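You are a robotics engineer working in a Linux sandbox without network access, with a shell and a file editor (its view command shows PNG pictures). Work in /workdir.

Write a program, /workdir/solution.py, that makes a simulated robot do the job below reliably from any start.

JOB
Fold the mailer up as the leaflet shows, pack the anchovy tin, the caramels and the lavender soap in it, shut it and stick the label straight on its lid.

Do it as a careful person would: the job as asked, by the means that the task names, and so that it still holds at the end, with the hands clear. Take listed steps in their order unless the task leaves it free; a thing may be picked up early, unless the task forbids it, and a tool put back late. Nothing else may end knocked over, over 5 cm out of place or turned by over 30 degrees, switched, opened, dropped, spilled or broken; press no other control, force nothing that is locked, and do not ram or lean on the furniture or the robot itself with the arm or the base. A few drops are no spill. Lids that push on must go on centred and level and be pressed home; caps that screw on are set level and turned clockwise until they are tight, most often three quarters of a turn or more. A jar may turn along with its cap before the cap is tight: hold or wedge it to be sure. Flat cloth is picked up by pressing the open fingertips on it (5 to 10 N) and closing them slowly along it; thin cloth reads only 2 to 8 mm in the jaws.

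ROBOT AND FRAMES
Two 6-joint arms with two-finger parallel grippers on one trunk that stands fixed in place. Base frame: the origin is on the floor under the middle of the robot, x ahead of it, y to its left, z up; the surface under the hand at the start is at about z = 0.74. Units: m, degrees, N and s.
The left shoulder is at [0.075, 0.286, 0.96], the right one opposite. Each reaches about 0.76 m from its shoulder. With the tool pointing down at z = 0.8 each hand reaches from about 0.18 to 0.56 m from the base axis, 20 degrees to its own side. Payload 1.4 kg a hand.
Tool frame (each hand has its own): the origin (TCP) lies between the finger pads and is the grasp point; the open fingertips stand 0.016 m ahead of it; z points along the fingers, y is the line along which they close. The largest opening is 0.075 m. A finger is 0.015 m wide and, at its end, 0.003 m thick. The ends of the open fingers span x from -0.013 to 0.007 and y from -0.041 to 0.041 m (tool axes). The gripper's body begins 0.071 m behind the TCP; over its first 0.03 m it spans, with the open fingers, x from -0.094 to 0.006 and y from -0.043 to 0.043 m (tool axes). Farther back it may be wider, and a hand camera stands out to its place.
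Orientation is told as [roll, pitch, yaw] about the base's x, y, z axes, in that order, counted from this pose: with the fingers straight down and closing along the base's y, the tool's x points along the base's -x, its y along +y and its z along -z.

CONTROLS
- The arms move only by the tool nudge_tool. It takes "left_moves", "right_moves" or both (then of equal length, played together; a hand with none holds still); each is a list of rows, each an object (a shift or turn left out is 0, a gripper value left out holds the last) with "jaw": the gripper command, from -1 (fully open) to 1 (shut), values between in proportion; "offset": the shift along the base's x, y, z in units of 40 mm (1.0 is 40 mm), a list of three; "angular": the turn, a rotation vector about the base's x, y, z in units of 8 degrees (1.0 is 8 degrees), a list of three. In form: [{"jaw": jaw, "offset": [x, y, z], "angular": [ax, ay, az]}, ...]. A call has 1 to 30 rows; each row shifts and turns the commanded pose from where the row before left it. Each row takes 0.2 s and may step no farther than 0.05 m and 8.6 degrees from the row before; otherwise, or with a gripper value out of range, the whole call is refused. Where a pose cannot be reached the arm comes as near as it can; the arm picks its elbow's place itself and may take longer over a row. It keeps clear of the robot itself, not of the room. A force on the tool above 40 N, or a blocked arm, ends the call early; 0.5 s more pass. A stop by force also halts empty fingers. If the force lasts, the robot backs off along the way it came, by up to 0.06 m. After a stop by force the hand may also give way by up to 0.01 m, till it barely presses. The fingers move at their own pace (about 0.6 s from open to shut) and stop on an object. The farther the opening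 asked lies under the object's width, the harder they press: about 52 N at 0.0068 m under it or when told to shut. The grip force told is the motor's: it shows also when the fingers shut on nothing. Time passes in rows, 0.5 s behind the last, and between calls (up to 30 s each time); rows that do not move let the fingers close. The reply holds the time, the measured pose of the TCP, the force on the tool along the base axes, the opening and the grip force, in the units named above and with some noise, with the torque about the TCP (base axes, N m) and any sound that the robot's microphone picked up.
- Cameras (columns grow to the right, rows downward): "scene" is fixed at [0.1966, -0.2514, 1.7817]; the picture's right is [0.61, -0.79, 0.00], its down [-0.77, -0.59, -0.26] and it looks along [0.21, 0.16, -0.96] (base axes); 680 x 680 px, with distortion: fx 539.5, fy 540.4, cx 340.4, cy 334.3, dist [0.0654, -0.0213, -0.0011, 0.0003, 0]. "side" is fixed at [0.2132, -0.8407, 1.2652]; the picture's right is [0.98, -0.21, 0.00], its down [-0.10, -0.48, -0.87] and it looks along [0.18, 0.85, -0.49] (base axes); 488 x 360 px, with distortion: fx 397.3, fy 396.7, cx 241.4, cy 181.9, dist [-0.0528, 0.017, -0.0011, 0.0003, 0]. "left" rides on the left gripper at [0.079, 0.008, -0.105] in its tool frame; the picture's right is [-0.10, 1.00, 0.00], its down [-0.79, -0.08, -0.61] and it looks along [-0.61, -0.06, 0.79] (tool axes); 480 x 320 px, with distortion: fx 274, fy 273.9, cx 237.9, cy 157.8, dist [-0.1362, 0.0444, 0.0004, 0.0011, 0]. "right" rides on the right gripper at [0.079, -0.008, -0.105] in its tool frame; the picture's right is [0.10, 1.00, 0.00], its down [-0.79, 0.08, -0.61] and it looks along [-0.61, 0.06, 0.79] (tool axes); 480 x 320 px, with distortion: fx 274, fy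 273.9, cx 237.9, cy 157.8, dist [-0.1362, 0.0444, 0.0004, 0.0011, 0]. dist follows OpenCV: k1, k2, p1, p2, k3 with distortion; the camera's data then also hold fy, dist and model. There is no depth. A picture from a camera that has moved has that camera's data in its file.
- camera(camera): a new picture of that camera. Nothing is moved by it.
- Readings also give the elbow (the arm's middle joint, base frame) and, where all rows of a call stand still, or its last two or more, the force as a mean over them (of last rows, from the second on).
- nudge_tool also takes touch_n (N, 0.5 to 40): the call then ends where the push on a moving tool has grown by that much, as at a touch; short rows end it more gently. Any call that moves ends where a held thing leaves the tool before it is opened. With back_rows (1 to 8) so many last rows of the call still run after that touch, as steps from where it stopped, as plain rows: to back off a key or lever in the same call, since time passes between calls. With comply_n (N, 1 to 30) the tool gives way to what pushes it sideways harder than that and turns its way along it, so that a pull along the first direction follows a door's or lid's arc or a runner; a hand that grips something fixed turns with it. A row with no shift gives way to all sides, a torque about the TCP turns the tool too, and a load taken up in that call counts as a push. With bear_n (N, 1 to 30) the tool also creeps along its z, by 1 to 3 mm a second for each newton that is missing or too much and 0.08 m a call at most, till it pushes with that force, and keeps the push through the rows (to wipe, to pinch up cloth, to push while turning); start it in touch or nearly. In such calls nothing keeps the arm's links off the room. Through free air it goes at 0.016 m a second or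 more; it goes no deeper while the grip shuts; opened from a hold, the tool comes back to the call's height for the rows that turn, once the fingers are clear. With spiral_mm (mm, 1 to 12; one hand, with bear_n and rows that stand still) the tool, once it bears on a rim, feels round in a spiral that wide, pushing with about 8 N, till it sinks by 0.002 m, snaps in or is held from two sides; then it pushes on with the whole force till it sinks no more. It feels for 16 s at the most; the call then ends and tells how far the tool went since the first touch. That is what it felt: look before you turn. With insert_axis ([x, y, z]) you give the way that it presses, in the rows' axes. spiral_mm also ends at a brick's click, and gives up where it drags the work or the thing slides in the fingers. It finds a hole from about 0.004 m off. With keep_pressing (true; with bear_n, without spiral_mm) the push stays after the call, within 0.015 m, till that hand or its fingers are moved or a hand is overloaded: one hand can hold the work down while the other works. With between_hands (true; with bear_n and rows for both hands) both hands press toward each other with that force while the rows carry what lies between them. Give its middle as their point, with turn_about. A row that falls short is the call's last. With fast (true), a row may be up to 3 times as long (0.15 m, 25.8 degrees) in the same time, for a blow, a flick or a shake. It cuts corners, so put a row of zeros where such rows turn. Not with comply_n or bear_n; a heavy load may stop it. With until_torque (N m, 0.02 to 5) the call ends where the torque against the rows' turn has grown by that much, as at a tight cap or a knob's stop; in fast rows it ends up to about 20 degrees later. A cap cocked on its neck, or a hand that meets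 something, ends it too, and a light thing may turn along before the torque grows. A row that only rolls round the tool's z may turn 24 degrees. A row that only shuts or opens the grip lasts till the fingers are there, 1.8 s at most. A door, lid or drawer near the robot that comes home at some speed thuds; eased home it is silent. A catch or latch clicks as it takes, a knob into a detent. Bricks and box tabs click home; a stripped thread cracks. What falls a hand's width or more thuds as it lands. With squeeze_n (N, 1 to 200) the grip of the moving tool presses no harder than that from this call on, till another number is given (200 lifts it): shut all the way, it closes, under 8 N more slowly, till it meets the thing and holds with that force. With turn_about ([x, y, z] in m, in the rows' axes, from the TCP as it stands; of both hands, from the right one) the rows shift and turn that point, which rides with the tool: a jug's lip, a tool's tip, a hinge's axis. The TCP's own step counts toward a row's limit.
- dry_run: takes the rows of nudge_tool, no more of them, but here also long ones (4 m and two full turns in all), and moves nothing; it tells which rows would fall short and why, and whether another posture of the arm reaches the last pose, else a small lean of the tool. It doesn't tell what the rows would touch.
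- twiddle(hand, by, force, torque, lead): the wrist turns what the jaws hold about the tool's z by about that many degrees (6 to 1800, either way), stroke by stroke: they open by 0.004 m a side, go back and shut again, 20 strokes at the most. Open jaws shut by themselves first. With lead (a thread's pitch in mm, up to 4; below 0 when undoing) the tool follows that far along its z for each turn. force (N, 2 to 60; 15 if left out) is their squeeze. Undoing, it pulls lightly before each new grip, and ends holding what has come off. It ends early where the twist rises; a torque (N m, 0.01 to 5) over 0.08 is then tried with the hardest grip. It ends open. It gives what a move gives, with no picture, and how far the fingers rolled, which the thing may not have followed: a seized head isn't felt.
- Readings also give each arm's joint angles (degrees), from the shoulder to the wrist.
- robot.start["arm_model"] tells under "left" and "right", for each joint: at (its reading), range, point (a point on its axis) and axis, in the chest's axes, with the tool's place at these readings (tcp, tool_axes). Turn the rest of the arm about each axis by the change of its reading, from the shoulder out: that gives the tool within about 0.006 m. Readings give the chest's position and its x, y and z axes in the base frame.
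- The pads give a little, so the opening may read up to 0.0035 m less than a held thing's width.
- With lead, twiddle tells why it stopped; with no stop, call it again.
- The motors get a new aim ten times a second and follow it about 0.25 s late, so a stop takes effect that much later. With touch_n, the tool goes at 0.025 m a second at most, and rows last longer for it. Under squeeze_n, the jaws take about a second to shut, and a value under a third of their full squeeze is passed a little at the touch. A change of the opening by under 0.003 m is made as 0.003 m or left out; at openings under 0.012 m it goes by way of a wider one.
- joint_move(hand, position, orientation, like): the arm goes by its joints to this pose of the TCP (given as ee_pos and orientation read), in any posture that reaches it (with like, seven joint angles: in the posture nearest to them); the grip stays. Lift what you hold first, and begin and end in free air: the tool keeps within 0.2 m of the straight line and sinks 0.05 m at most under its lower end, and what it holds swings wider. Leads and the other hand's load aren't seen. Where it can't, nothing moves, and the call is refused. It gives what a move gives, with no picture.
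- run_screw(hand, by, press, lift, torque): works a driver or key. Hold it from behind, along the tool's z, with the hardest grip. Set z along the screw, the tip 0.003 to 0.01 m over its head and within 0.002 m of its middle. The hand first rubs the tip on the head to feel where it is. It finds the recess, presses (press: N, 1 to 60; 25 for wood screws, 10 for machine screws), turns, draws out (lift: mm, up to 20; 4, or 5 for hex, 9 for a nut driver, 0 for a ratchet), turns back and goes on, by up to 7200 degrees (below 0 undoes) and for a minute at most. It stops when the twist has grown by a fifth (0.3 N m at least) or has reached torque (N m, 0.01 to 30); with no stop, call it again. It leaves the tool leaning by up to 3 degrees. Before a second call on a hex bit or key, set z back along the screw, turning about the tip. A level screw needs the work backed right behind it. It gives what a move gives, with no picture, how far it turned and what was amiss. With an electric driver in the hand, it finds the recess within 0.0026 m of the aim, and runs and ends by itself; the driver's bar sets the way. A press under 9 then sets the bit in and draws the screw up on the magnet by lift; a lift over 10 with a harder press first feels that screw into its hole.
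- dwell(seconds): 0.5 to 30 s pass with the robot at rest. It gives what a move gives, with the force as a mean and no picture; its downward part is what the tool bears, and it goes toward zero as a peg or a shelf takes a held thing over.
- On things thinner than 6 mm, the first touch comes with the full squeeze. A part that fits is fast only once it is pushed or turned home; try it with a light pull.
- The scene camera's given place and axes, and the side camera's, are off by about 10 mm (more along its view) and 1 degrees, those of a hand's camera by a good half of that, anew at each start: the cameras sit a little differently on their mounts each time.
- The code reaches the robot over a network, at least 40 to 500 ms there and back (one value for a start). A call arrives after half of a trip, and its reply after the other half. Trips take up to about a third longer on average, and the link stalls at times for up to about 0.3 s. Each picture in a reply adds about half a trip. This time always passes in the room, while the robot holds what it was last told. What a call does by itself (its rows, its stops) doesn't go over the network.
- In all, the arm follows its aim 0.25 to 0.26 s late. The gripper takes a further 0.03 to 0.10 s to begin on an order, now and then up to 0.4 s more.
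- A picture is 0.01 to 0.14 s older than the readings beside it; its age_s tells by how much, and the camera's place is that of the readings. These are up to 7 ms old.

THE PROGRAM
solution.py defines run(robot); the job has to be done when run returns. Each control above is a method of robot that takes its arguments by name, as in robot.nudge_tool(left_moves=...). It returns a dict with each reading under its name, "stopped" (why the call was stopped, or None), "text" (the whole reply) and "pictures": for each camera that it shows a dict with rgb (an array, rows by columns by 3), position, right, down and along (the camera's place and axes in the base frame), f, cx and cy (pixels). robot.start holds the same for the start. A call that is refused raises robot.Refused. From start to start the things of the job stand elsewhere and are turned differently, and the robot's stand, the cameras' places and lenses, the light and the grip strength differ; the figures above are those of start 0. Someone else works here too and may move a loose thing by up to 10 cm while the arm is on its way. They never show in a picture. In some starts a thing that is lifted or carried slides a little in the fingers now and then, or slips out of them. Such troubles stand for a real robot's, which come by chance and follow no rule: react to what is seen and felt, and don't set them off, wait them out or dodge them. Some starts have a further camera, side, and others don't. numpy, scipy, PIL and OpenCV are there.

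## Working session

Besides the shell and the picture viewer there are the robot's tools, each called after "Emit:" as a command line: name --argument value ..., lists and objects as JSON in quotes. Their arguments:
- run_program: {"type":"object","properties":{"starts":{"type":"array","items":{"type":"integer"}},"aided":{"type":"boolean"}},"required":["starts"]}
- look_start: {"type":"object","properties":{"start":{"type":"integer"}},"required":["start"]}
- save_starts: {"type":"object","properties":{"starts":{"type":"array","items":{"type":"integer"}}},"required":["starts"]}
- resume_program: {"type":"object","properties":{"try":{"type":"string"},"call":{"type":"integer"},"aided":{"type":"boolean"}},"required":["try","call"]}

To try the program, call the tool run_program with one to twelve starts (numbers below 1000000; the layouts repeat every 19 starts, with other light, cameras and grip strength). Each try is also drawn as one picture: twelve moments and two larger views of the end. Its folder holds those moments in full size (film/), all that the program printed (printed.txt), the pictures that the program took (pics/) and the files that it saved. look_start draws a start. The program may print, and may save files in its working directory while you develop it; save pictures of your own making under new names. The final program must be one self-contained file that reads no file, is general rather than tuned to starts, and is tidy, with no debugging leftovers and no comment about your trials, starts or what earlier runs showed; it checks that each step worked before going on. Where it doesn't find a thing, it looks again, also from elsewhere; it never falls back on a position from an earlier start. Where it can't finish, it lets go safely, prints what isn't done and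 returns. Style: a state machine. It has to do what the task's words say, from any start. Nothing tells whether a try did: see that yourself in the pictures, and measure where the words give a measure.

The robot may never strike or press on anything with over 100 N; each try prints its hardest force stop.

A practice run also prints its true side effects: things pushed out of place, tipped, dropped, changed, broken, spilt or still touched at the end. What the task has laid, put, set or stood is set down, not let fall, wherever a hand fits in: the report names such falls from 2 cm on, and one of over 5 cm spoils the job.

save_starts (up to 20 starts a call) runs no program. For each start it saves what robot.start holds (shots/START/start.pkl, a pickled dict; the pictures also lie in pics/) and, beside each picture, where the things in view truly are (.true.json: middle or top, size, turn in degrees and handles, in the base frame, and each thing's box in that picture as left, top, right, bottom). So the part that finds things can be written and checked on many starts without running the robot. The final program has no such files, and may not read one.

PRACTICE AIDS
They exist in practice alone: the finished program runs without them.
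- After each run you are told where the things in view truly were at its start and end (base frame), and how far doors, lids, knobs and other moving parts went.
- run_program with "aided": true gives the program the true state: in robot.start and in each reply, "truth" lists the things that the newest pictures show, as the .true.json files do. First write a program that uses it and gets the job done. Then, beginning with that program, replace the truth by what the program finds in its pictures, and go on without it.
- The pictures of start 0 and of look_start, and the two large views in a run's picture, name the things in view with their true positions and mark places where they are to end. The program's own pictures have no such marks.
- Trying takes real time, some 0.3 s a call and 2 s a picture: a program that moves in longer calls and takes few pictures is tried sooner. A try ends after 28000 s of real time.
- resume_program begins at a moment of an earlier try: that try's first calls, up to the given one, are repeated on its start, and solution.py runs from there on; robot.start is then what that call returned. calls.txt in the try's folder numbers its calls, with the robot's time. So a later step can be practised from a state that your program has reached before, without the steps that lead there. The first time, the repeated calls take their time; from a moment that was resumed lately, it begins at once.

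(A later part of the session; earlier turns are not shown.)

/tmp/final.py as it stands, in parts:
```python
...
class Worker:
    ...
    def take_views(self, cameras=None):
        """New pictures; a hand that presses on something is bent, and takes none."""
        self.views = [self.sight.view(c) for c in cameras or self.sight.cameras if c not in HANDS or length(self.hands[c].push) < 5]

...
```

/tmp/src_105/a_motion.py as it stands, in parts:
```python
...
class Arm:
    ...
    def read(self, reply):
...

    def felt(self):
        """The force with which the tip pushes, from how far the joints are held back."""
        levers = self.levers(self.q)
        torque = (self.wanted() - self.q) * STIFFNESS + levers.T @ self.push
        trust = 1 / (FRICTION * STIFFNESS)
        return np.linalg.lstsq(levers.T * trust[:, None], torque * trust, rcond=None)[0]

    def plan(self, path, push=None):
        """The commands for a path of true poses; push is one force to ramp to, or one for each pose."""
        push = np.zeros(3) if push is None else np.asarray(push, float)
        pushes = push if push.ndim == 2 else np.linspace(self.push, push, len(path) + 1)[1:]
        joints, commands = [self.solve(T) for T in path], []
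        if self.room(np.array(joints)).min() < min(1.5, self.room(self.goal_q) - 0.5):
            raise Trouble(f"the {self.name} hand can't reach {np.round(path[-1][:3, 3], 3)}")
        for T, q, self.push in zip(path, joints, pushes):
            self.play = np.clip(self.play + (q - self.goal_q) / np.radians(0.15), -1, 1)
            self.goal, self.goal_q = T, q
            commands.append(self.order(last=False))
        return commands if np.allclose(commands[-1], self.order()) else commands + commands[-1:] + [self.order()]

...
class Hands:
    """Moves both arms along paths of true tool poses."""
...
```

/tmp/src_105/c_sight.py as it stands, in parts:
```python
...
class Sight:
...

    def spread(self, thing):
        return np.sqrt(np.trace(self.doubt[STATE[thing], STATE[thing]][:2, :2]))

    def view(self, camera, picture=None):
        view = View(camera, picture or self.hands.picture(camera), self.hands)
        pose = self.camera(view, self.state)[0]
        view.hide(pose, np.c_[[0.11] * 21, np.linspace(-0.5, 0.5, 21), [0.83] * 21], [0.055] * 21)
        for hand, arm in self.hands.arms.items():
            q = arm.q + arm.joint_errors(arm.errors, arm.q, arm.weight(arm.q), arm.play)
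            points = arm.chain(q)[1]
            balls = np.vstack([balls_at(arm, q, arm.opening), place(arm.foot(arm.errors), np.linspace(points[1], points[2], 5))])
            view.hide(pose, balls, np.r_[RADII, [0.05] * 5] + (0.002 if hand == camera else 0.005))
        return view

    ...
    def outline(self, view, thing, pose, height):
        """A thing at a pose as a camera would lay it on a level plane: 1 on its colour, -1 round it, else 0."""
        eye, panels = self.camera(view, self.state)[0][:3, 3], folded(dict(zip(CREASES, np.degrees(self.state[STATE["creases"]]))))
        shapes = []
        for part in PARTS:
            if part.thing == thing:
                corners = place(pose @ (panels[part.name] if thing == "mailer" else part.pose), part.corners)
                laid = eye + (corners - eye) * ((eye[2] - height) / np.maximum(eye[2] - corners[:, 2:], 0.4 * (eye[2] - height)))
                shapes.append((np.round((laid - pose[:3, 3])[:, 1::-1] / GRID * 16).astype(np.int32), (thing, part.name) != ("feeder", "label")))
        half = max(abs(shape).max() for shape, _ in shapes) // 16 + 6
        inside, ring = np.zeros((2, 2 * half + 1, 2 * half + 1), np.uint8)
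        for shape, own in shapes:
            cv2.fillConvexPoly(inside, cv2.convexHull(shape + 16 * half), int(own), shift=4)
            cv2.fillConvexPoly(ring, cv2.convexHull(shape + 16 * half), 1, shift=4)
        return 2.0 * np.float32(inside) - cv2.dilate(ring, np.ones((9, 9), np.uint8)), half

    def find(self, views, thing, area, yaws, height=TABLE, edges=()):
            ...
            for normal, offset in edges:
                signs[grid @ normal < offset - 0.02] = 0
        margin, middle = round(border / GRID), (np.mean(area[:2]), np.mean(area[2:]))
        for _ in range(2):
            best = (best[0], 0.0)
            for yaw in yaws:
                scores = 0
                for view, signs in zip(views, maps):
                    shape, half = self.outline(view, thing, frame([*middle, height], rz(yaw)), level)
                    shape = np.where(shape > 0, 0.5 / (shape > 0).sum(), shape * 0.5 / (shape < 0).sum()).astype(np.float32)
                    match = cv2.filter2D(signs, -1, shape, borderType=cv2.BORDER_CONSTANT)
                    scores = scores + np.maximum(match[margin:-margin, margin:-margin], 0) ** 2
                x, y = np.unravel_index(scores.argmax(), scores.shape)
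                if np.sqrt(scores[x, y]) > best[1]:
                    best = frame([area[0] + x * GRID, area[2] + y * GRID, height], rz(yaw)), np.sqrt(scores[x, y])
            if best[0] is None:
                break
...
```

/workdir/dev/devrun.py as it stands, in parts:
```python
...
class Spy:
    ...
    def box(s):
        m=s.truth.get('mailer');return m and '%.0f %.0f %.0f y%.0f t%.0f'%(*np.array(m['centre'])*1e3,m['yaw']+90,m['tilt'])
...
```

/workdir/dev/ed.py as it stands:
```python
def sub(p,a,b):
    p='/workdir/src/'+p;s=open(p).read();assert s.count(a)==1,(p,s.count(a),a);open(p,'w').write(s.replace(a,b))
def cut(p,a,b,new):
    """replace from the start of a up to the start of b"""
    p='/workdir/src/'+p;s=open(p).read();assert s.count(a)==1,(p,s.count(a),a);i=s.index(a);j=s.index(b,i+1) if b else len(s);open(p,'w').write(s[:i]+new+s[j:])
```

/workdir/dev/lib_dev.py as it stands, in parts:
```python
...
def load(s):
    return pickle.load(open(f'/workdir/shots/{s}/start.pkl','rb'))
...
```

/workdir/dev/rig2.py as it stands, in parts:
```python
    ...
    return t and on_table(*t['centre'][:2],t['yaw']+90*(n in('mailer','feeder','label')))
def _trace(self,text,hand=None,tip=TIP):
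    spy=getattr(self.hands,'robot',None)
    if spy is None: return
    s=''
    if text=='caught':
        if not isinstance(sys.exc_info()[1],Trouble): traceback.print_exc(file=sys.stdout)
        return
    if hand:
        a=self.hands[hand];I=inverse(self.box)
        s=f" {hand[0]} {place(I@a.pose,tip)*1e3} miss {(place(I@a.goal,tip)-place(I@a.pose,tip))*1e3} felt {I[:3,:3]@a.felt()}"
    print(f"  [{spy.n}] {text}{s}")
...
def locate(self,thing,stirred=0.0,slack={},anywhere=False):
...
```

```bash
cd /workdir/dev; PYTHONPATH=. python - <<'EOF'
from ed import *
s=open('/workdir/src/a_motion.py').read()
i=s.index('    def felt(self):');j=s.index('    def plan(self')
felt=s[i:j]
cut('a_motion.py','    def felt(self):','    def plan(self','')
cut('c_sight.py','    def spread(self, thing):','    def view(self, camera','')
sub('c_sight.py','shape, half = self.outline(view','shape = self.outline(view')
sub('c_sight.py','np.ones((9, 9), np.uint8)), half','np.ones((9, 9), np.uint8))')
import textwrap
r=open('rig2.py').read()
r=r.replace('def _trace(self',textwrap.dedent(felt).rstrip()+'\nArm.felt=felt\ndef _trace(self',1);open('rig2.py','w').write(r)
EOF
grep -n "sight.outline\|\.spread(" *.py ../src/*.py | head; python smoke.py 2>&1 | tail -2 | cut -c1-300; python build.py; python lint.py ../solution.py; rm -rf /tmp/src_106; cp -r ../src /tmp/src_106; cp ../solution.py /tmp/sol_106.py; cd /tmp && python - <<'EOF'
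import sys,pickle,importlib.util,numpy as np
spec=importlib.util.spec_from_file_location('s','/workdir/solution.py');m=importlib.util.module_from_spec(spec);spec.loader.exec_module(m)
st=pickle.load(open('/workdir/shots/5/start.pkl','rb'))
class R:
    start=st
    class Refused(Exception): pass
    def camera(s,camera): return {'text':'','pictures':{camera:st['pictures'][camera]}}
j=m.Job(m.Hands(R()));j.take_views();print(j.locate('mailer',0.004,anywhere=True),j.box[:2,3], st['clock'])
EOF
head -30 /workdir/solution.py
```

```text
crease the front and back walls [8, 8]; raise the back wall [51, 33]; stand the back wall up [56, 32]; stand the front wall up [29, 26]; fold the right front ear in [34]; fold the left front ear in [31]; fold the right back ear in [33]; fold the left back ear in [39]; raise the right side [34]; roll
2695 lines, longest 158
unused function run
unused local follow rest
unused local approach height
unused local stick_label tilt
undefined set()
0.8590551181102363 [ 0.38880722 -0.05760674] 0.0
"""Folds a mailer up, packs three goods in it, shuts it and sticks a label on its lid.

The program is a state machine (class Job, at the end): surveying, then for each step choosing, arranging, working and
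checking, with recovering after any mishap, and finishing. Which step comes next is read from the measured state of
the mailer, so a step that didn't take is done again.

Its layers, from the bottom up:
  Arm, Hands     lead the soft joints along paths and make them push with a given force
  Router         finds ways on which the arms keep clear
  Sight          fits models of the things, and the errors of arms and cameras, to the edges in the pictures
  Worker         looks at the things and moves the hands among them
  Folder, Packer, Closer   the moves of each step
  Planner        rehearses the steps to come, and slides the mailer to where the arms have room for them
"""
import re
from collections import Counter, namedtuple
from contextlib import suppress
from types import SimpleNamespace

import numpy as np
import cv2
from scipy.spatial.transform import Rotation

HANDS = ("left", "right")
SIDE = {"left": 1.0, "right": -1.0}
OTHER = {"left": "right", "right": "left"}
TABLE = 0.74
OPEN, SHUT = -1.0, 1.0
```

Emit:
run_program --starts '[304,305,306,307,308,309,310,311,312,313,314,315]' --aided false

```text
start 304: the program ran to its end; ended at 1791 s after 1206 calls; force stops 0; side effects: none; picture: runs/106_start304/film.png
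truly, at the start (base frame, m): mailer middle [0.416, -0.055, 0.741], turned -89.0 degrees; anchovy tin middle [0.647, 0.217, 0.749], turned 6.0 degrees; mailer inside top [0.42, -0.055, 0.743], turned -89.0 degrees; caramels middle [0.363, 0.35, 0.749], turned -70.0 degrees; lavender soap middle [0.34, -0.371, 0.749], turned -23.0 degrees; label middle [0.469, -0.357, 0.815], turned -68.0 degrees; mailer left front ear middle [0.324, 0.064, 0.741], turned to -0.0 degrees (shut 90.0, open 0.0); mailer left wall top middle [0.413, 0.11, 0.741], turned to 0.0 degrees (shut 90.0, open 0.0); mailer left inner wall middle [0.412, 0.144, 0.741], turned to 0.0 degrees (shut 90.0, open 0.0); mailer left outer wall middle [0.413, 0.075, 0.741], turned to -0.0 degrees (shut 90.0, open 0.0); mailer right front ear middle [0.329, -0.178, 0.741], turned to -0.0 degrees (shut 90.0, open 0.0); mailer front wall middle [0.326, -0.057, 0.741], turned to 0.0 degrees (shut 90.0, open 0.0); mailer right outer wall middle [0.418, -0.185, 0.741], turned to -0.0 degrees (shut 90.0, open 0.0); mailer right wall top middle [0.419, -0.22, 0.741], turned to 0.0 degrees (shut 90.0, open 0.0); mailer left back ear middle [0.503, 0.068, 0.741], turned to 0.0 degrees (shut 90.0, open 0.0); mailer right inner wall middle [0.42, -0.254, 0.741], turned to 0.0 degrees (shut 90.0, open 0.0)
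truly, at the end (base frame, m): mailer middle [0.389, -0.013, 0.741], turned -91.0 degrees; label middle [0.392, -0.033, 0.804], turned -90.0 degrees; mailer left wall top middle [0.391, 0.082, 0.804], turned to 94.5 degrees (shut 90.0, open 0.0); mailer right wall top middle [0.388, -0.108, 0.804], turned to 92.4 degrees (shut 90.0, open 0.0); mailer left outer wall middle [0.391, 0.086, 0.773], turned to 89.6 degrees (shut 90.0, open 0.0); mailer right outer wall middle [0.388, -0.111, 0.773], turned to 89.6 degrees (shut 90.0, open 0.0); mailer left inner wall middle [0.391, 0.079, 0.773], turned to 84.9 degrees (shut 90.0, open 0.0); mailer left lid wing middle [0.391, 0.073, 0.779], turned to 92.0 degrees (shut 90.0, open 0.0); mailer right lid wing middle [0.388, -0.1, 0.779], turned to 89.0 degrees (shut 90.0, open 0.0); mailer right inner wall middle [0.388, -0.104, 0.773], turned to 86.9 degrees (shut 90.0, open 0.0); label feeder middle [0.503, -0.344, 0.777], turned -68.0 degrees; mailer lid middle [0.39, -0.013, 0.802], turned to 91.2 degrees (shut 90.0, open 0.0); mailer front wall middle [0.33, -0.012, 0.773], turned to 89.3 degrees (shut 90.0, open 0.0); mailer tuck flap middle [0.333, -0.012, 0.772], turned to 88.4 degrees (shut 90.0, open 0.0); mailer back wall middle [0.448, -0.014, 0.773], turned to 91.1 degrees (shut 90.0, open 0.0)
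truly, parts that move: mailer left front ear turns from 90 (shut) to 0 (open) degrees: -0 at the start, -27.9 to 143 on the way, 89.5 at the end; mailer left wall top turns from 90 (shut) to 0 (open) degrees: 0 at the start, -0.1 to 99.5 on the way, 94.5 at the end; mailer left inner wall turns from 90 (shut) to 0 (open) degrees: 0 at the start, 0 to 107.9 on the way, 84.9 at the end; mailer left outer wall turns from 90 (shut) to 0 (open) degrees: -0 at the start, -0 to 90.4 on the way, 89.6 at the end; mailer right front ear turns from 90 (shut) to 0 (open) degrees: -0 at the start, -27.9 to 141.5 on the way, 89.5 at the end; mailer front wall turns from 90 (shut) to 0 (open) degrees: 0 at the start, 0 to 147 on the way, 89.3 at the end; mailer right outer wall turns from 90 (shut) to 0 (open) degrees: -0 at the start, -0 to 90.5 on the way, 89.6 at the end; mailer right wall top turns from 90 (shut) to 0 (open) degrees: 0 at the start, -0.1 to 94.4 on the way, 92.4 at the end
244 s: crease the front and back walls
367 s: raise the back wall
429 s: stand the back wall up
497 s: stand the front wall up
567 s: fold the right front ear in
633 s: fold the left front ear in
698 s: fold the right back ear in
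764 s: fold the left back ear in
831 s: raise the right side
905 s: roll the right side in
1037 s: raise the left side
1113 s: roll the left side in
1189 s: pack the anchovy tin
1228 s: pack the caramels
1272 s: pack the lavender soap
1311 s: draw the goods off the walls
1311 s: fold the right wing in
1384 s: fold the right wing in
1454 s: fold the left wing in
1570 s: crease the tuck flap
1630 s: shut the lid
1684 s: stick the label on
While finishing: can't multiply sequence by non-int of type 'numpy.bool'

start 305: the program ran to its end; ended at 2730 s after 2017 calls; force stops 0; side effects: none; picture: runs/106_start305/film.png
truly, at the start (base frame, m): mailer middle [0.272, 0.178, 0.741], turned -104.0 degrees; anchovy tin middle [0.459, 0.404, 0.749], turned -3.0 degrees; mailer inside top [0.275, 0.177, 0.743], turned -104.0 degrees; caramels middle [0.498, 0.548, 0.749], turned -111.0 degrees; lavender soap middle [0.343, -0.112, 0.749], turned -152.0 degrees; label middle [0.464, -0.121, 0.815], turned -120.0 degrees; mailer left inner wall middle [0.32, 0.371, 0.741], turned to 0.0 degrees (shut 90.0, open 0.0); mailer left wall top middle [0.311, 0.338, 0.741], turned to 0.0 degrees (shut 90.0, open 0.0); mailer right wall top middle [0.232, 0.018, 0.741], turned to 0.0 degrees (shut 90.0, open 0.0); mailer right inner wall middle [0.223, -0.015, 0.741], turned to 0.0 degrees (shut 90.0, open 0.0); mailer right outer wall middle [0.24, 0.052, 0.741], turned to -0.0 degrees (shut 90.0, open 0.0); mailer left outer wall middle [0.303, 0.304, 0.741], turned to -0.0 degrees (shut 90.0, open 0.0); mailer right back ear middle [0.329, 0.039, 0.741], turned to 0.0 degrees (shut 90.0, open 0.0); mailer left front ear middle [0.214, 0.317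, 0.741], turned to -0.0 degrees (shut 90.0, open 0.0); mailer left back ear middle [0.387, 0.274, 0.741], turned to 0.0 degrees (shut 90.0, open 0.0); mailer right front ear middle [0.156, 0.082, 0.741], turned to -0.0 degrees (shut 90.0, open 0.0)
truly, at the end (base frame, m): mailer middle [0.369, 0.055, 0.741], turned -105.0 degrees; label middle [0.366, 0.032, 0.804], turned -106.0 degrees; mailer right wall top middle [0.344, -0.037, 0.804], turned to 92.6 degrees (shut 90.0, open 0.0); mailer left wall top middle [0.394, 0.147, 0.804], turned to 93.1 degrees (shut 90.0, open 0.0); mailer right outer wall middle [0.343, -0.04, 0.773], turned to 89.6 degrees (shut 90.0, open 0.0); mailer right inner wall middle [0.345, -0.033, 0.773], turned to 86.7 degrees (shut 90.0, open 0.0); mailer right lid wing middle [0.347, -0.028, 0.779], turned to 93.0 degrees (shut 90.0, open 0.0); mailer left outer wall middle [0.395, 0.15, 0.773], turned to 89.6 degrees (shut 90.0, open 0.0); mailer left lid wing middle [0.393, 0.138, 0.779], turned to 91.1 degrees (shut 90.0, open 0.0); mailer left inner wall middle [0.393, 0.143, 0.773], turned to 86.2 degrees (shut 90.0, open 0.0); label feeder middle [0.496, -0.139, 0.777], turned -120.0 degrees; mailer front wall middle [0.312, 0.071, 0.773], turned to 89.4 degrees (shut 90.0, open 0.0); mailer tuck flap middle [0.315, 0.07, 0.772], turned to 88.3 degrees (shut 90.0, open 0.0); mailer lid middle [0.37, 0.055, 0.802], turned to 91.3 degrees (shut 90.0, open 0.0); mailer back wall middle [0.426, 0.04, 0.773], turned to 91.0 degrees (shut 90.0, open 0.0)
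truly, parts that move: mailer left inner wall turns from 90 (shut) to 0 (open) degrees: 0 at the start, 0 to 107.8 on the way, 86.2 at the end; mailer left wall top turns from 90 (shut) to 0 (open) degrees: 0 at the start, -0.1 to 99.9 on the way, 93.1 at the end; mailer right wall top turns from 90 (shut) to 0 (open) degrees: 0 at the start, -0.1 to 98.9 on the way, 92.6 at the end; mailer right inner wall turns from 90 (shut) to 0 (open) degrees: 0 at the start, 0 to 110.3 on the way, 86.7 at the end; mailer right outer wall turns from 90 (shut) to 0 (open) degrees: -0 at the start, -0 to 90.5 on the way, 89.6 at the end; mailer left outer wall turns from 90 (shut) to 0 (open) degrees: -0 at the start, -0 to 90.4 on the way, 89.6 at the end; mailer right back ear turns from 90 (shut) to 0 (open) degrees: 0 at the start, -31.9 to 137.8 on the way, 89.5 at the end; mailer left front ear turns from 90 (shut) to 0 (open) degrees: -0 at the start, -27.9 to 140.9 on the way, 89.5 at the end
222 s: crease the front and back walls
348 s: crease the front and back walls
462 s: raise the back wall
620 s: stand the back wall up
680 s: stand the back wall up
740 s: stand the front wall up
808 s: stand the front wall up
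869 s: fold the right front ear in
977 s: fold the left front ear in
While arranging (fold the right back ear in): an arm fell short of its path
1316 s: fold the right back ear in
1376 s: fold the left back ear in
1484 s: raise the right side
1745 s: roll the right side in
1870 s: raise the left side
2031 s: roll the left side in
2103 s: pack the anchovy tin
2137 s: pack the caramels
2176 s: pack the lavender soap
2215 s: draw the goods off the walls
2215 s: fold the right wing in
2282 s: fold the left wing in
2385 s: crease the tuck flap
2439 s: shut the lid
2627 s: stick the label on
While finishing: can't multiply sequence by non-int of type 'numpy.bool'

start 306: the program ran to its end; ended at 1941 s after 1285 calls; force stops 1, the hardest at 40 N; side effects: none; picture: runs/106_start306/film.png
truly, at the start (base frame, m): mailer middle [0.342, 0.137, 0.741], turned -54.0 degrees; anchovy tin middle [0.638, 0.305, 0.749], turned -92.0 degrees; mailer inside top [0.345, 0.139, 0.743], turned -54.0 degrees; caramels middle [0.456, 0.469, 0.749], turned -97.0 degrees; lavender soap middle [0.386, -0.253, 0.749], turned -18.0 degrees; label middle [0.552, -0.222, 0.815], turned -113.0 degrees; mailer left back ear middle [0.343, 0.287, 0.741], turned to 0.0 degrees (shut 90.0, open 0.0); mailer right front ear middle [0.341, -0.013, 0.741], turned to -0.0 degrees (shut 90.0, open 0.0); mailer back wall middle [0.415, 0.19, 0.741], turned to -0.0 degrees (shut 90.0, open 0.0); mailer left outer wall middle [0.266, 0.242, 0.741], turned to -0.0 degrees (shut 90.0, open 0.0); mailer left lid wing middle [0.423, 0.332, 0.741], turned to 0.0 degrees (shut 90.0, open 0.0); mailer lid middle [0.487, 0.242, 0.741], turned to -0.0 degrees (shut 90.0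, open 0.0); mailer left wall top middle [0.245, 0.271, 0.741], turned to 0.0 degrees (shut 90.0, open 0.0); mailer right wall top middle [0.438, 0.003, 0.741], turned to 0.0 degrees (shut 90.0, open 0.0); mailer right outer wall middle [0.418, 0.032, 0.741], turned to -0.0 degrees (shut 90.0, open 0.0); mailer right inner wall middle [0.458, -0.024, 0.741], turned to 0.0 degrees (shut 90.0, open 0.0)
truly, at the end (base frame, m): mailer middle [0.341, 0.016, 0.741], turned -106.0 degrees; label middle [0.337, -0.002, 0.804], turned -105.0 degrees; mailer right wall top middle [0.315, -0.075, 0.804], turned to 92.9 degrees (shut 90.0, open 0.0); mailer left wall top middle [0.368, 0.107, 0.804], turned to 92.8 degrees (shut 90.0, open 0.0); mailer right outer wall middle [0.314, -0.079, 0.773], turned to 89.6 degrees (shut 90.0, open 0.0); mailer left outer wall middle [0.369, 0.111, 0.773], turned to 89.6 degrees (shut 90.0, open 0.0); mailer right inner wall middle [0.316, -0.072, 0.773], turned to 86.4 degrees (shut 90.0, open 0.0); mailer right lid wing middle [0.318, -0.067, 0.779], turned to 92.3 degrees (shut 90.0, open 0.0); mailer left lid wing middle [0.366, 0.1, 0.779], turned to 89.0 degrees (shut 90.0, open 0.0); mailer left inner wall middle [0.367, 0.104, 0.773], turned to 86.6 degrees (shut 90.0, open 0.0); mailer front wall middle [0.284, 0.033, 0.773], turned to 89.4 degrees (shut 90.0, open 0.0); mailer tuck flap middle [0.287, 0.032, 0.772], turned to 88.3 degrees (shut 90.0, open 0.0); mailer lid middle [0.342, 0.016, 0.802], turned to 91.3 degrees (shut 90.0, open 0.0); mailer back wall middle [0.397, 0.0, 0.773], turned to 91.0 degrees (shut 90.0, open 0.0); label feeder middle [0.586, -0.237, 0.777], turned -113.0 degrees
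truly, parts that move: mailer left back ear turns from 90 (shut) to 0 (open) degrees: 0 at the start, -27.6 to 136.4 on the way, 90 at the end; mailer right front ear turns from 90 (shut) to 0 (open) degrees: -0 at the start, -28 to 140.8 on the way, 89.5 at the end; mailer back wall turns from 90 (shut) to 0 (open) degrees: -0 at the start, -0 to 100.9 on the way, 91 at the end; mailer left outer wall turns from 90 (shut) to 0 (open) degrees: -0 at the start, -0 to 90.4 on the way, 89.6 at the end; mailer left lid wing turns from 90 (shut) to 0 (open) degrees: 0 at the start, -8.5 to 148.8 on the way, 89 at the end; mailer lid turns from 90 (shut) to 0 (open) degrees: -0 at the start, -14.5 to 91.3 on the way, 91.3 at the end; mailer left wall top turns from 90 (shut) to 0 (open) degrees: 0 at the start, 0 to 98.3 on the way, 92.8 at the end; mailer right wall top turns from 90 (shut) to 0 (open) degrees: 0 at the start, -0.1 to 97.1 on the way, 92.9 at the end
While arranging (crease the front and back walls): an arm fell short of its path
308 s: crease the front and back walls
427 s: raise the back wall
538 s: stand the back wall up
602 s: stand the front wall up
670 s: fold the right front ear in
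735 s: fold the left front ear in
While arranging (fold the right back ear in): an arm fell short of its path
929 s: fold the right back ear in
1046 s: fold the left back ear in
1109 s: raise the right side
1183 s: roll the right side in
1310 s: raise the left side
1384 s: roll the left side in
1458 s: pack the anchovy tin
1500 s: pack the caramels
1544 s: pack the lavender soap
1583 s: draw the goods off the walls
1583 s: fold the right wing in
1656 s: fold the left wing in
1723 s: crease the tuck flap
1780 s: shut the lid
1834 s: stick the label on
While finishing: can't multiply sequence by non-int of type 'numpy.bool'

start 307: the program ran to its end; ended at 1987 s after 1324 calls; force stops 0; side effects: none; picture: runs/106_start307/film.png
truly, at the start (base frame, m): mailer middle [0.393, -0.038, 0.741], turned 59.0 degrees; anchovy tin middle [0.454, 0.213, 0.749], turned 57.0 degrees; mailer inside top [0.389, -0.035, 0.743], turned 59.0 degrees; caramels middle [0.236, 0.249, 0.749], turned 161.0 degrees; lavender soap middle [0.434, -0.362, 0.749], turned -96.0 degrees; label middle [0.518, -0.377, 0.815], turned -102.0 degrees; mailer right lid wing middle [0.295, 0.15, 0.741], turned to 0.0 degrees (shut 90.0, open 0.0); mailer right back ear middle [0.379, 0.112, 0.741], turned to 0.0 degrees (shut 90.0, open 0.0); mailer lid middle [0.239, 0.055, 0.741], turned to -0.0 degrees (shut 90.0, open 0.0); mailer back wall middle [0.315, 0.009, 0.741], turned to -0.0 degrees (shut 90.0, open 0.0); mailer right outer wall middle [0.46, 0.074, 0.741], turned to -0.0 degrees (shut 90.0, open 0.0); mailer tuck flap middle [0.166, 0.099, 0.741], turned to -0.0 degrees (shut 90.0, open 0.0); mailer right wall top middle [0.478, 0.104, 0.741],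 turned to 0.0 degrees (shut 90.0, open 0.0); mailer right inner wall middle [0.495, 0.133, 0.741], turned to 0.0 degrees (shut 90.0, open 0.0); mailer left lid wing middle [0.182, -0.039, 0.741], turned to 0.0 degrees (shut 90.0, open 0.0); mailer left back ear middle [0.254, -0.096, 0.741], turned to 0.0 degrees (shut 90.0, open 0.0)
truly, at the end (base frame, m): mailer middle [0.404, 0.019, 0.741], turned -92.0 degrees; label middle [0.403, -0.004, 0.804], turned -90.0 degrees; mailer left wall top middle [0.407, 0.114, 0.804], turned to 93.4 degrees (shut 90.0, open 0.0); mailer right wall top middle [0.402, -0.076, 0.804], turned to 92.8 degrees (shut 90.0, open 0.0); mailer left outer wall middle [0.407, 0.117, 0.773], turned to 89.6 degrees (shut 90.0, open 0.0); mailer right outer wall middle [0.402, -0.08, 0.773], turned to 89.6 degrees (shut 90.0, open 0.0); mailer left lid wing middle [0.407, 0.106, 0.779], turned to 89.0 degrees (shut 90.0, open 0.0); mailer left inner wall middle [0.407, 0.11, 0.773], turned to 85.9 degrees (shut 90.0, open 0.0); mailer right inner wall middle [0.402, -0.072, 0.773], turned to 86.6 degrees (shut 90.0, open 0.0); mailer right lid wing middle [0.403, -0.066, 0.779], turned to 95.6 degrees (shut 90.0, open 0.0); mailer lid middle [0.405, 0.019, 0.802], turned to 91.1 degrees (shut 90.0, open 0.0); mailer front wall middle [0.345, 0.02, 0.773], turned to 89.2 degrees (shut 90.0, open 0.0); mailer tuck flap middle [0.348, 0.02, 0.772], turned to 88.5 degrees (shut 90.0, open 0.0); label feeder middle [0.554, -0.385, 0.777], turned -102.0 degrees; mailer back wall middle [0.463, 0.017, 0.773], turned to 91.2 degrees (shut 90.0, open 0.0)
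truly, parts that move: mailer right lid wing turns from 90 (shut) to 0 (open) degrees: 0 at the start, 0 to 161.9 on the way, 95.6 at the end; mailer right back ear turns from 90 (shut) to 0 (open) degrees: 0 at the start, -31.8 to 141.1 on the way, 89.5 at the end; mailer lid turns from 90 (shut) to 0 (open) degrees: -0 at the start, -17 to 91.2 on the way, 91.1 at the end; mailer back wall turns from 90 (shut) to 0 (open) degrees: -0 at the start, -0 to 100.2 on the way, 91.2 at the end; mailer right outer wall turns from 90 (shut) to 0 (open) degrees: -0 at the start, -0 to 90.4 on the way, 89.6 at the end; mailer tuck flap turns from 90 (shut) to 0 (open) degrees: -0 at the start, -0.5 to 115.6 on the way, 88.5 at the end; mailer right wall top turns from 90 (shut) to 0 (open) degrees: 0 at the start, 0 to 99.7 on the way, 92.8 at the end; mailer right inner wall turns from 90 (shut) to 0 (open) degrees: 0 at the start, 0 to 110.1 on the way, 86.6 at the end
367 s: crease the front and back walls
503 s: raise the back wall
650 s: stand the back wall up
714 s: stand the front wall up
785 s: fold the right front ear in
854 s: fold the left front ear in
971 s: fold the right back ear in
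1035 s: fold the left back ear in
1100 s: raise the right side
1178 s: roll the right side in
1312 s: raise the left side
1390 s: roll the left side in
1469 s: pack the anchovy tin
1512 s: pack the caramels
1551 s: pack the lavender soap
1611 s: draw the goods off the walls
1611 s: fold the right wing in
1687 s: fold the left wing in
1757 s: crease the tuck flap
1819 s: shut the lid
1878 s: stick the label on
While finishing: can't multiply sequence by non-int of type 'numpy.bool'

start 308: the program ran to its end; ended at 2580 s after 1408 calls; force stops 2, the hardest at 40 N; side effects: none; picture: runs/106_start308/film.png
truly, at the start (base frame, m): mailer middle [0.262, 0.04, 0.741], turned -99.0 degrees; anchovy tin middle [0.199, 0.458, 0.749], turned -31.0 degrees; mailer inside top [0.266, 0.039, 0.743], turned -99.0 degrees; caramels middle [0.388, 0.367, 0.749], turned 9.0 degrees; lavender soap middle [0.271, -0.293, 0.749], turned 42.0 degrees; label middle [0.389, -0.264, 0.815], turned -83.0 degrees; mailer right outer wall middle [0.241, -0.088, 0.741], turned to -0.0 degrees (shut 90.0, open 0.0); mailer right back ear middle [0.33, -0.094, 0.741], turned to 0.0 degrees (shut 90.0, open 0.0); mailer right wall top middle [0.235, -0.123, 0.741], turned to 0.0 degrees (shut 90.0, open 0.0); mailer right inner wall middle [0.23, -0.157, 0.741], turned to 0.0 degrees (shut 90.0, open 0.0); mailer right front ear middle [0.154, -0.065, 0.741], turned to -0.0 degrees (shut 90.0, open 0.0); mailer back wall middle [0.352, 0.025, 0.741], turned to -0.0 degrees (shut 90.0, open 0.0); mailer front wall middle [0.173, 0.055, 0.741], turned to 0.0 degrees (shut 90.0, open 0.0); mailer right lid wing middle [0.422, -0.098, 0.741], turned to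 0.0 degrees (shut 90.0, open 0.0); mailer lid middle [0.439, 0.011, 0.741], turned to -0.0 degrees (shut 90.0, open 0.0); mailer left inner wall middle [0.295, 0.236, 0.741], turned to 0.0 degrees (shut 90.0, open 0.0)
truly, at the end (base frame, m): label middle [0.383, -0.022, 0.804], turned -88.0 degrees; label feeder middle [0.426, -0.26, 0.777], turned -83.0 degrees; mailer right wall top middle [0.383, -0.099, 0.804], turned to 93.0 degrees (shut 90.0, open 0.0); mailer left wall top middle [0.386, 0.091, 0.804], turned to 92.9 degrees (shut 90.0, open 0.0); mailer right outer wall middle [0.383, -0.102, 0.773], turned to 89.6 degrees (shut 90.0, open 0.0); mailer left outer wall middle [0.386, 0.095, 0.773], turned to 89.6 degrees (shut 90.0, open 0.0); mailer right inner wall middle [0.383, -0.095, 0.773], turned to 86.3 degrees (shut 90.0, open 0.0); mailer right lid wing middle [0.384, -0.09, 0.779], turned to 90.8 degrees (shut 90.0, open 0.0); mailer left inner wall middle [0.386, 0.088, 0.773], turned to 86.5 degrees (shut 90.0, open 0.0); mailer left lid wing middle [0.386, 0.083, 0.779], turned to 91.2 degrees (shut 90.0, open 0.0); mailer lid middle [0.385, -0.004, 0.802], turned to 91.2 degrees (shut 90.0, open 0.0); mailer front wall middle [0.325, -0.003, 0.773], turned to 89.3 degrees (shut 90.0, open 0.0); mailer tuck flap middle [0.328, -0.003, 0.772], turned to 88.4 degrees (shut 90.0, open 0.0); mailer back wall middle [0.443, -0.005, 0.773], turned to 91.1 degrees (shut 90.0, open 0.0)
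truly, parts that move: mailer right outer wall turns from 90 (shut) to 0 (open) degrees: -0 at the start, -0 to 90.4 on the way, 89.6 at the end; mailer right back ear turns from 90 (shut) to 0 (open) degrees: 0 at the start, -30 to 138.3 on the way, 89.5 at the end; mailer right wall top turns from 90 (shut) to 0 (open) degrees: 0 at the start, -0.1 to 95.6 on the way, 93 at the end; mailer right inner wall turns from 90 (shut) to 0 (open) degrees: 0 at the start, 0 to 110.3 on the way, 86.3 at the end; mailer right front ear turns from 90 (shut) to 0 (open) degrees: -0 at the start, -27.9 to 141.2 on the way, 89.5 at the end; mailer back wall turns from 90 (shut) to 0 (open) degrees: -0 at the start, -0 to 100.2 on the way, 91.1 at the end; mailer front wall turns from 90 (shut) to 0 (open) degrees: 0 at the start, 0 to 146.7 on the way, 89.3 at the end; mailer right lid wing turns from 90 (shut) to 0 (open) degrees: 0 at the start, 0 to 152.7 on the way, 90.8 at the end
393 s: crease the front and back walls
559 s: raise the back wall
While arranging (stand the back wall up): stopped in row 4 (right hand): the force on the tool passed its limit at 40 N (the readings are from after the stop); the commanded pose is now the measured one
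815 s: stand the back wall up
892 s: stand the front wall up
974 s: fold the right front ear in
1054 s: fold the left front ear in
1133 s: fold the right back ear in
1275 s: fold the left back ear in
1351 s: raise the right side
1473 s: roll the right side in
1626 s: raise the left side
1775 s: roll the left side in
1860 s: pack the anchovy tin
1942 s: pack the caramels
1996 s: pack the lavender soap
2081 s: draw the goods off the walls
2081 s: fold the right wing in
2182 s: fold the left wing in
2262 s: crease the tuck flap
2385 s: shut the lid
2447 s: stick the label on
While finishing: can't multiply sequence by non-int of type 'numpy.bool'

start 309: the program ran to its end; ended at 1670 s after 1098 calls; force stops 0; side effects: none; picture: runs/106_start309/film.png
truly, at the start (base frame, m): mailer middle [0.387, -0.059, 0.741], turned -102.0 degrees; anchovy tin middle [0.393, 0.273, 0.749], turned -74.0 degrees; mailer inside top [0.391, -0.06, 0.743], turned -102.0 degrees; caramels middle [0.613, 0.199, 0.749], turned 107.0 degrees; lavender soap middle [0.326, -0.37, 0.749], turned 77.0 degrees; label middle [0.448, -0.416, 0.815], turned -95.0 degrees; mailer right wall top middle [0.352, -0.22, 0.741], turned to 0.0 degrees (shut 90.0, open 0.0); mailer right outer wall middle [0.359, -0.186, 0.741], turned to -0.0 degrees (shut 90.0, open 0.0); mailer left front ear middle [0.326, 0.078, 0.741], turned to -0.0 degrees (shut 90.0, open 0.0); mailer right inner wall middle [0.345, -0.254, 0.741], turned to 0.0 degrees (shut 90.0, open 0.0); mailer right front ear middle [0.274, -0.159, 0.741], turned to -0.0 degrees (shut 90.0, open 0.0); mailer front wall middle [0.299, -0.04, 0.741], turned to 0.0 degrees (shut 90.0, open 0.0); mailer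 right back ear middle [0.448, -0.197, 0.741], turned to 0.0 degrees (shut 90.0, open 0.0); mailer left outer wall middle [0.415, 0.068, 0.741], turned to -0.0 degrees (shut 90.0, open 0.0); mailer left wall top middle [0.422, 0.102, 0.741], turned to 0.0 degrees (shut 90.0, open 0.0); mailer left inner wall middle [0.429, 0.135, 0.741], turned to 0.0 degrees (shut 90.0, open 0.0)
truly, at the end (base frame, m): label middle [0.384, -0.023, 0.804], turned -88.0 degrees; mailer left wall top middle [0.389, 0.094, 0.804], turned to 93.0 degrees (shut 90.0, open 0.0); mailer right wall top middle [0.392, -0.096, 0.804], turned to 92.4 degrees (shut 90.0, open 0.0); mailer left outer wall middle [0.389, 0.097, 0.773], turned to 89.6 degrees (shut 90.0, open 0.0); mailer left lid wing middle [0.39, 0.086, 0.779], turned to 89.5 degrees (shut 90.0, open 0.0); mailer left inner wall middle [0.389, 0.09, 0.773], turned to 86.4 degrees (shut 90.0, open 0.0); mailer right outer wall middle [0.392, -0.1, 0.773], turned to 89.6 degrees (shut 90.0, open 0.0); mailer right inner wall middle [0.392, -0.092, 0.773], turned to 87.0 degrees (shut 90.0, open 0.0); mailer right lid wing middle [0.393, -0.087, 0.779], turned to 91.6 degrees (shut 90.0, open 0.0); label feeder middle [0.484, -0.419, 0.777], turned -95.0 degrees; mailer lid middle [0.391, -0.001, 0.802], turned to 91.3 degrees (shut 90.0, open 0.0); mailer front wall middle [0.331, -0.002, 0.773], turned to 89.4 degrees (shut 90.0, open 0.0); mailer back wall middle [0.449, 0.0, 0.773], turned to 91.0 degrees (shut 90.0, open 0.0)
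truly, parts that move: mailer right wall top turns from 90 (shut) to 0 (open) degrees: 0 at the start, 0 to 97.5 on the way, 92.4 at the end; mailer right outer wall turns from 90 (shut) to 0 (open) degrees: -0 at the start, -0 to 90.5 on the way, 89.6 at the end; mailer left front ear turns from 90 (shut) to 0 (open) degrees: -0 at the start, -31 to 140.9 on the way, 89.5 at the end; mailer right inner wall turns from 90 (shut) to 0 (open) degrees: 0 at the start, 0 to 110.6 on the way, 87 at the end; mailer right front ear turns from 90 (shut) to 0 (open) degrees: -0 at the start, -31 to 139.6 on the way, 89.5 at the end; mailer front wall turns from 90 (shut) to 0 (open) degrees: 0 at the start, 0 to 147.7 on the way, 89.4 at the end; mailer right back ear turns from 90 (shut) to 0 (open) degrees: 0 at the start, -28.2 to 138.2 on the way, 89.5 at the end; mailer left outer wall turns from 90 (shut) to 0 (open) degrees: -0 at the start, -0 to 90.4 on the way, 89.6 at the end
194 s: crease the front and back walls
313 s: raise the back wall
371 s: stand the back wall up
439 s: stand the front wall up
510 s: fold the right front ear in
577 s: fold the left front ear in
645 s: fold the right back ear in
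712 s: fold the left back ear in
779 s: raise the right side
855 s: roll the right side in
985 s: raise the left side
1062 s: roll the left side in
1142 s: pack the anchovy tin
1186 s: pack the caramels
1254 s: pack the lavender soap
1295 s: draw the goods off the walls
1295 s: fold the right wing in
1374 s: fold the left wing in
1445 s: crease the tuck flap
1508 s: shut the lid
1563 s: stick the label on
While finishing: can't multiply sequence by non-int of type 'numpy.bool'

start 310: the program ran to its end; ended at 2298 s after 1217 calls; force stops 0; side effects: none; picture: runs/106_start310/film.png
truly, at the start (base frame, m): mailer middle [0.464, 0.114, 0.741], turned -84.0 degrees; anchovy tin middle [0.453, 0.552, 0.749], turned -162.0 degrees; mailer inside top [0.468, 0.114, 0.743], turned -84.0 degrees; caramels middle [0.615, 0.441, 0.749], turned 95.0 degrees; lavender soap middle [0.48, -0.251, 0.749], turned 53.0 degrees; label middle [0.619, -0.147, 0.815], turned -84.0 degrees; mailer left front ear middle [0.363, 0.225, 0.741], turned to -0.0 degrees (shut 90.0, open 0.0); mailer right front ear middle [0.387, -0.016, 0.741], turned to -0.0 degrees (shut 90.0, open 0.0); mailer left wall top middle [0.447, 0.278, 0.741], turned to 0.0 degrees (shut 90.0, open 0.0); mailer left outer wall middle [0.451, 0.243, 0.741], turned to -0.0 degrees (shut 90.0, open 0.0); mailer left inner wall middle [0.444, 0.312, 0.741], turned to 0.0 degrees (shut 90.0, open 0.0); mailer front wall middle [0.374, 0.105, 0.741], turned to 0.0 degrees (shut 90.0, open 0.0); mailer right wall top middle [0.48, -0.05, 0.741], turned to 0.0 degrees (shut 90.0, open 0.0); mailer right inner wall middle [0.484, -0.085, 0.741], turned to 0.0 degrees (shut 90.0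, open 0.0); mailer right outer wall middle [0.477, -0.016, 0.741], turned to -0.0 degrees (shut 90.0, open 0.0); mailer left back ear middle [0.54, 0.243, 0.741], turned to 0.0 degrees (shut 90.0, open 0.0)
truly, at the end (base frame, m): mailer middle [0.377, -0.035, 0.741], turned -97.0 degrees; label middle [0.375, -0.059, 0.804], turned -97.0 degrees; mailer right wall top middle [0.366, -0.129, 0.804], turned to 93.7 degrees (shut 90.0, open 0.0); mailer left wall top middle [0.389, 0.06, 0.804], turned to 93.3 degrees (shut 90.0, open 0.0); mailer right outer wall middle [0.365, -0.133, 0.773], turned to 89.6 degrees (shut 90.0, open 0.0); mailer left outer wall middle [0.389, 0.063, 0.773], turned to 89.6 degrees (shut 90.0, open 0.0); mailer right lid wing middle [0.368, -0.122, 0.779], turned to 89.0 degrees (shut 90.0, open 0.0); mailer right inner wall middle [0.366, -0.126, 0.773], turned to 85.7 degrees (shut 90.0, open 0.0); mailer left lid wing middle [0.389, 0.052, 0.779], turned to 89.0 degrees (shut 90.0, open 0.0); mailer left inner wall middle [0.389, 0.056, 0.773], turned to 86.0 degrees (shut 90.0, open 0.0); mailer front wall middle [0.318, -0.028, 0.773], turned to 89.4 degrees (shut 90.0, open 0.0); mailer tuck flap middle [0.322, -0.028, 0.772], turned to 88.2 degrees (shut 90.0, open 0.0); mailer lid middle [0.378, -0.035, 0.802], turned to 91.4 degrees (shut 90.0, open 0.0); mailer back wall middle [0.435, -0.042, 0.773], turned to 90.9 degrees (shut 90.0, open 0.0); label feeder middle [0.656, -0.144, 0.777], turned -84.0 degrees
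truly, parts that move: mailer left front ear turns from 90 (shut) to 0 (open) degrees: -0 at the start, -38.5 to 141.6 on the way, 89.5 at the end; mailer right front ear turns from 90 (shut) to 0 (open) degrees: -0 at the start, -38.5 to 139.4 on the way, 89.5 at the end; mailer left wall top turns from 90 (shut) to 0 (open) degrees: 0 at the start, 0 to 98.3 on the way, 93.3 at the end; mailer left outer wall turns from 90 (shut) to 0 (open) degrees: -0 at the start, -0 to 90.4 on the way, 89.6 at the end; mailer left inner wall turns from 90 (shut) to 0 (open) degrees: 0 at the start, 0 to 107.6 on the way, 86 at the end; mailer front wall turns from 90 (shut) to 0 (open) degrees: 0 at the start, -0.2 to 149.5 on the way, 89.4 at the end; mailer right wall top turns from 90 (shut) to 0 (open) degrees: 0 at the start, -0.1 to 99.3 on the way, 93.7 at the end; mailer right inner wall turns from 90 (shut) to 0 (open) degrees: 0 at the start, 0 to 109.8 on the way, 85.7 at the end
210 s: crease the front and back walls
360 s: raise the back wall
641 s: stand the back wall up
719 s: stand the front wall up
808 s: fold the right front ear in
893 s: fold the left front ear in
978 s: fold the right back ear in
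1060 s: fold the left back ear in
1145 s: raise the right side
1243 s: roll the right side in
1399 s: raise the left side
1494 s: roll the left side in
1589 s: pack the anchovy tin
1644 s: pack the caramels
1736 s: pack the lavender soap
1794 s: draw the goods off the walls
1829 s: fold the right wing in
1929 s: fold the left wing in
2016 s: crease the tuck flap
2090 s: shut the lid
2158 s: stick the label on
While finishing: can't multiply sequence by non-int of type 'numpy.bool'

start 311: the program ran to its end; ended at 2589 s after 1609 calls; force stops 2, the hardest at 50 N; side effects: none; picture: runs/106_start311/film.png
truly, at the start (base frame, m): mailer middle [0.38, 0.076, 0.741], turned -93.0 degrees; anchovy tin middle [0.377, 0.377, 0.749], turned 27.0 degrees; mailer inside top [0.384, 0.076, 0.743], turned -93.0 degrees; caramels middle [0.592, 0.329, 0.749], turned -65.0 degrees; lavender soap middle [0.614, -0.124, 0.749], turned -94.0 degrees; label middle [0.432, -0.218, 0.815], turned -64.0 degrees; label feeder middle [0.465, -0.202, 0.777], turned -64.0 degrees; mailer left inner wall middle [0.389, 0.275, 0.742], turned to -0.0 degrees (shut 90.0, open 0.0); mailer right inner wall middle [0.37, -0.123, 0.741], turned to -0.0 degrees (shut 90.0, open 0.0); mailer left wall top middle [0.387, 0.241, 0.742], turned to -0.0 degrees (shut 90.0, open 0.0); mailer left front ear middle [0.296, 0.201, 0.742], turned to 0.0 degrees (shut 90.0, open 0.0); mailer right wall top middle [0.372, -0.089, 0.741], turned to -0.0 degrees (shut 90.0, open 0.0); mailer left outer wall middle [0.385, 0.206, 0.742], turned to 0.0 degrees (shut 90.0, open 0.0)
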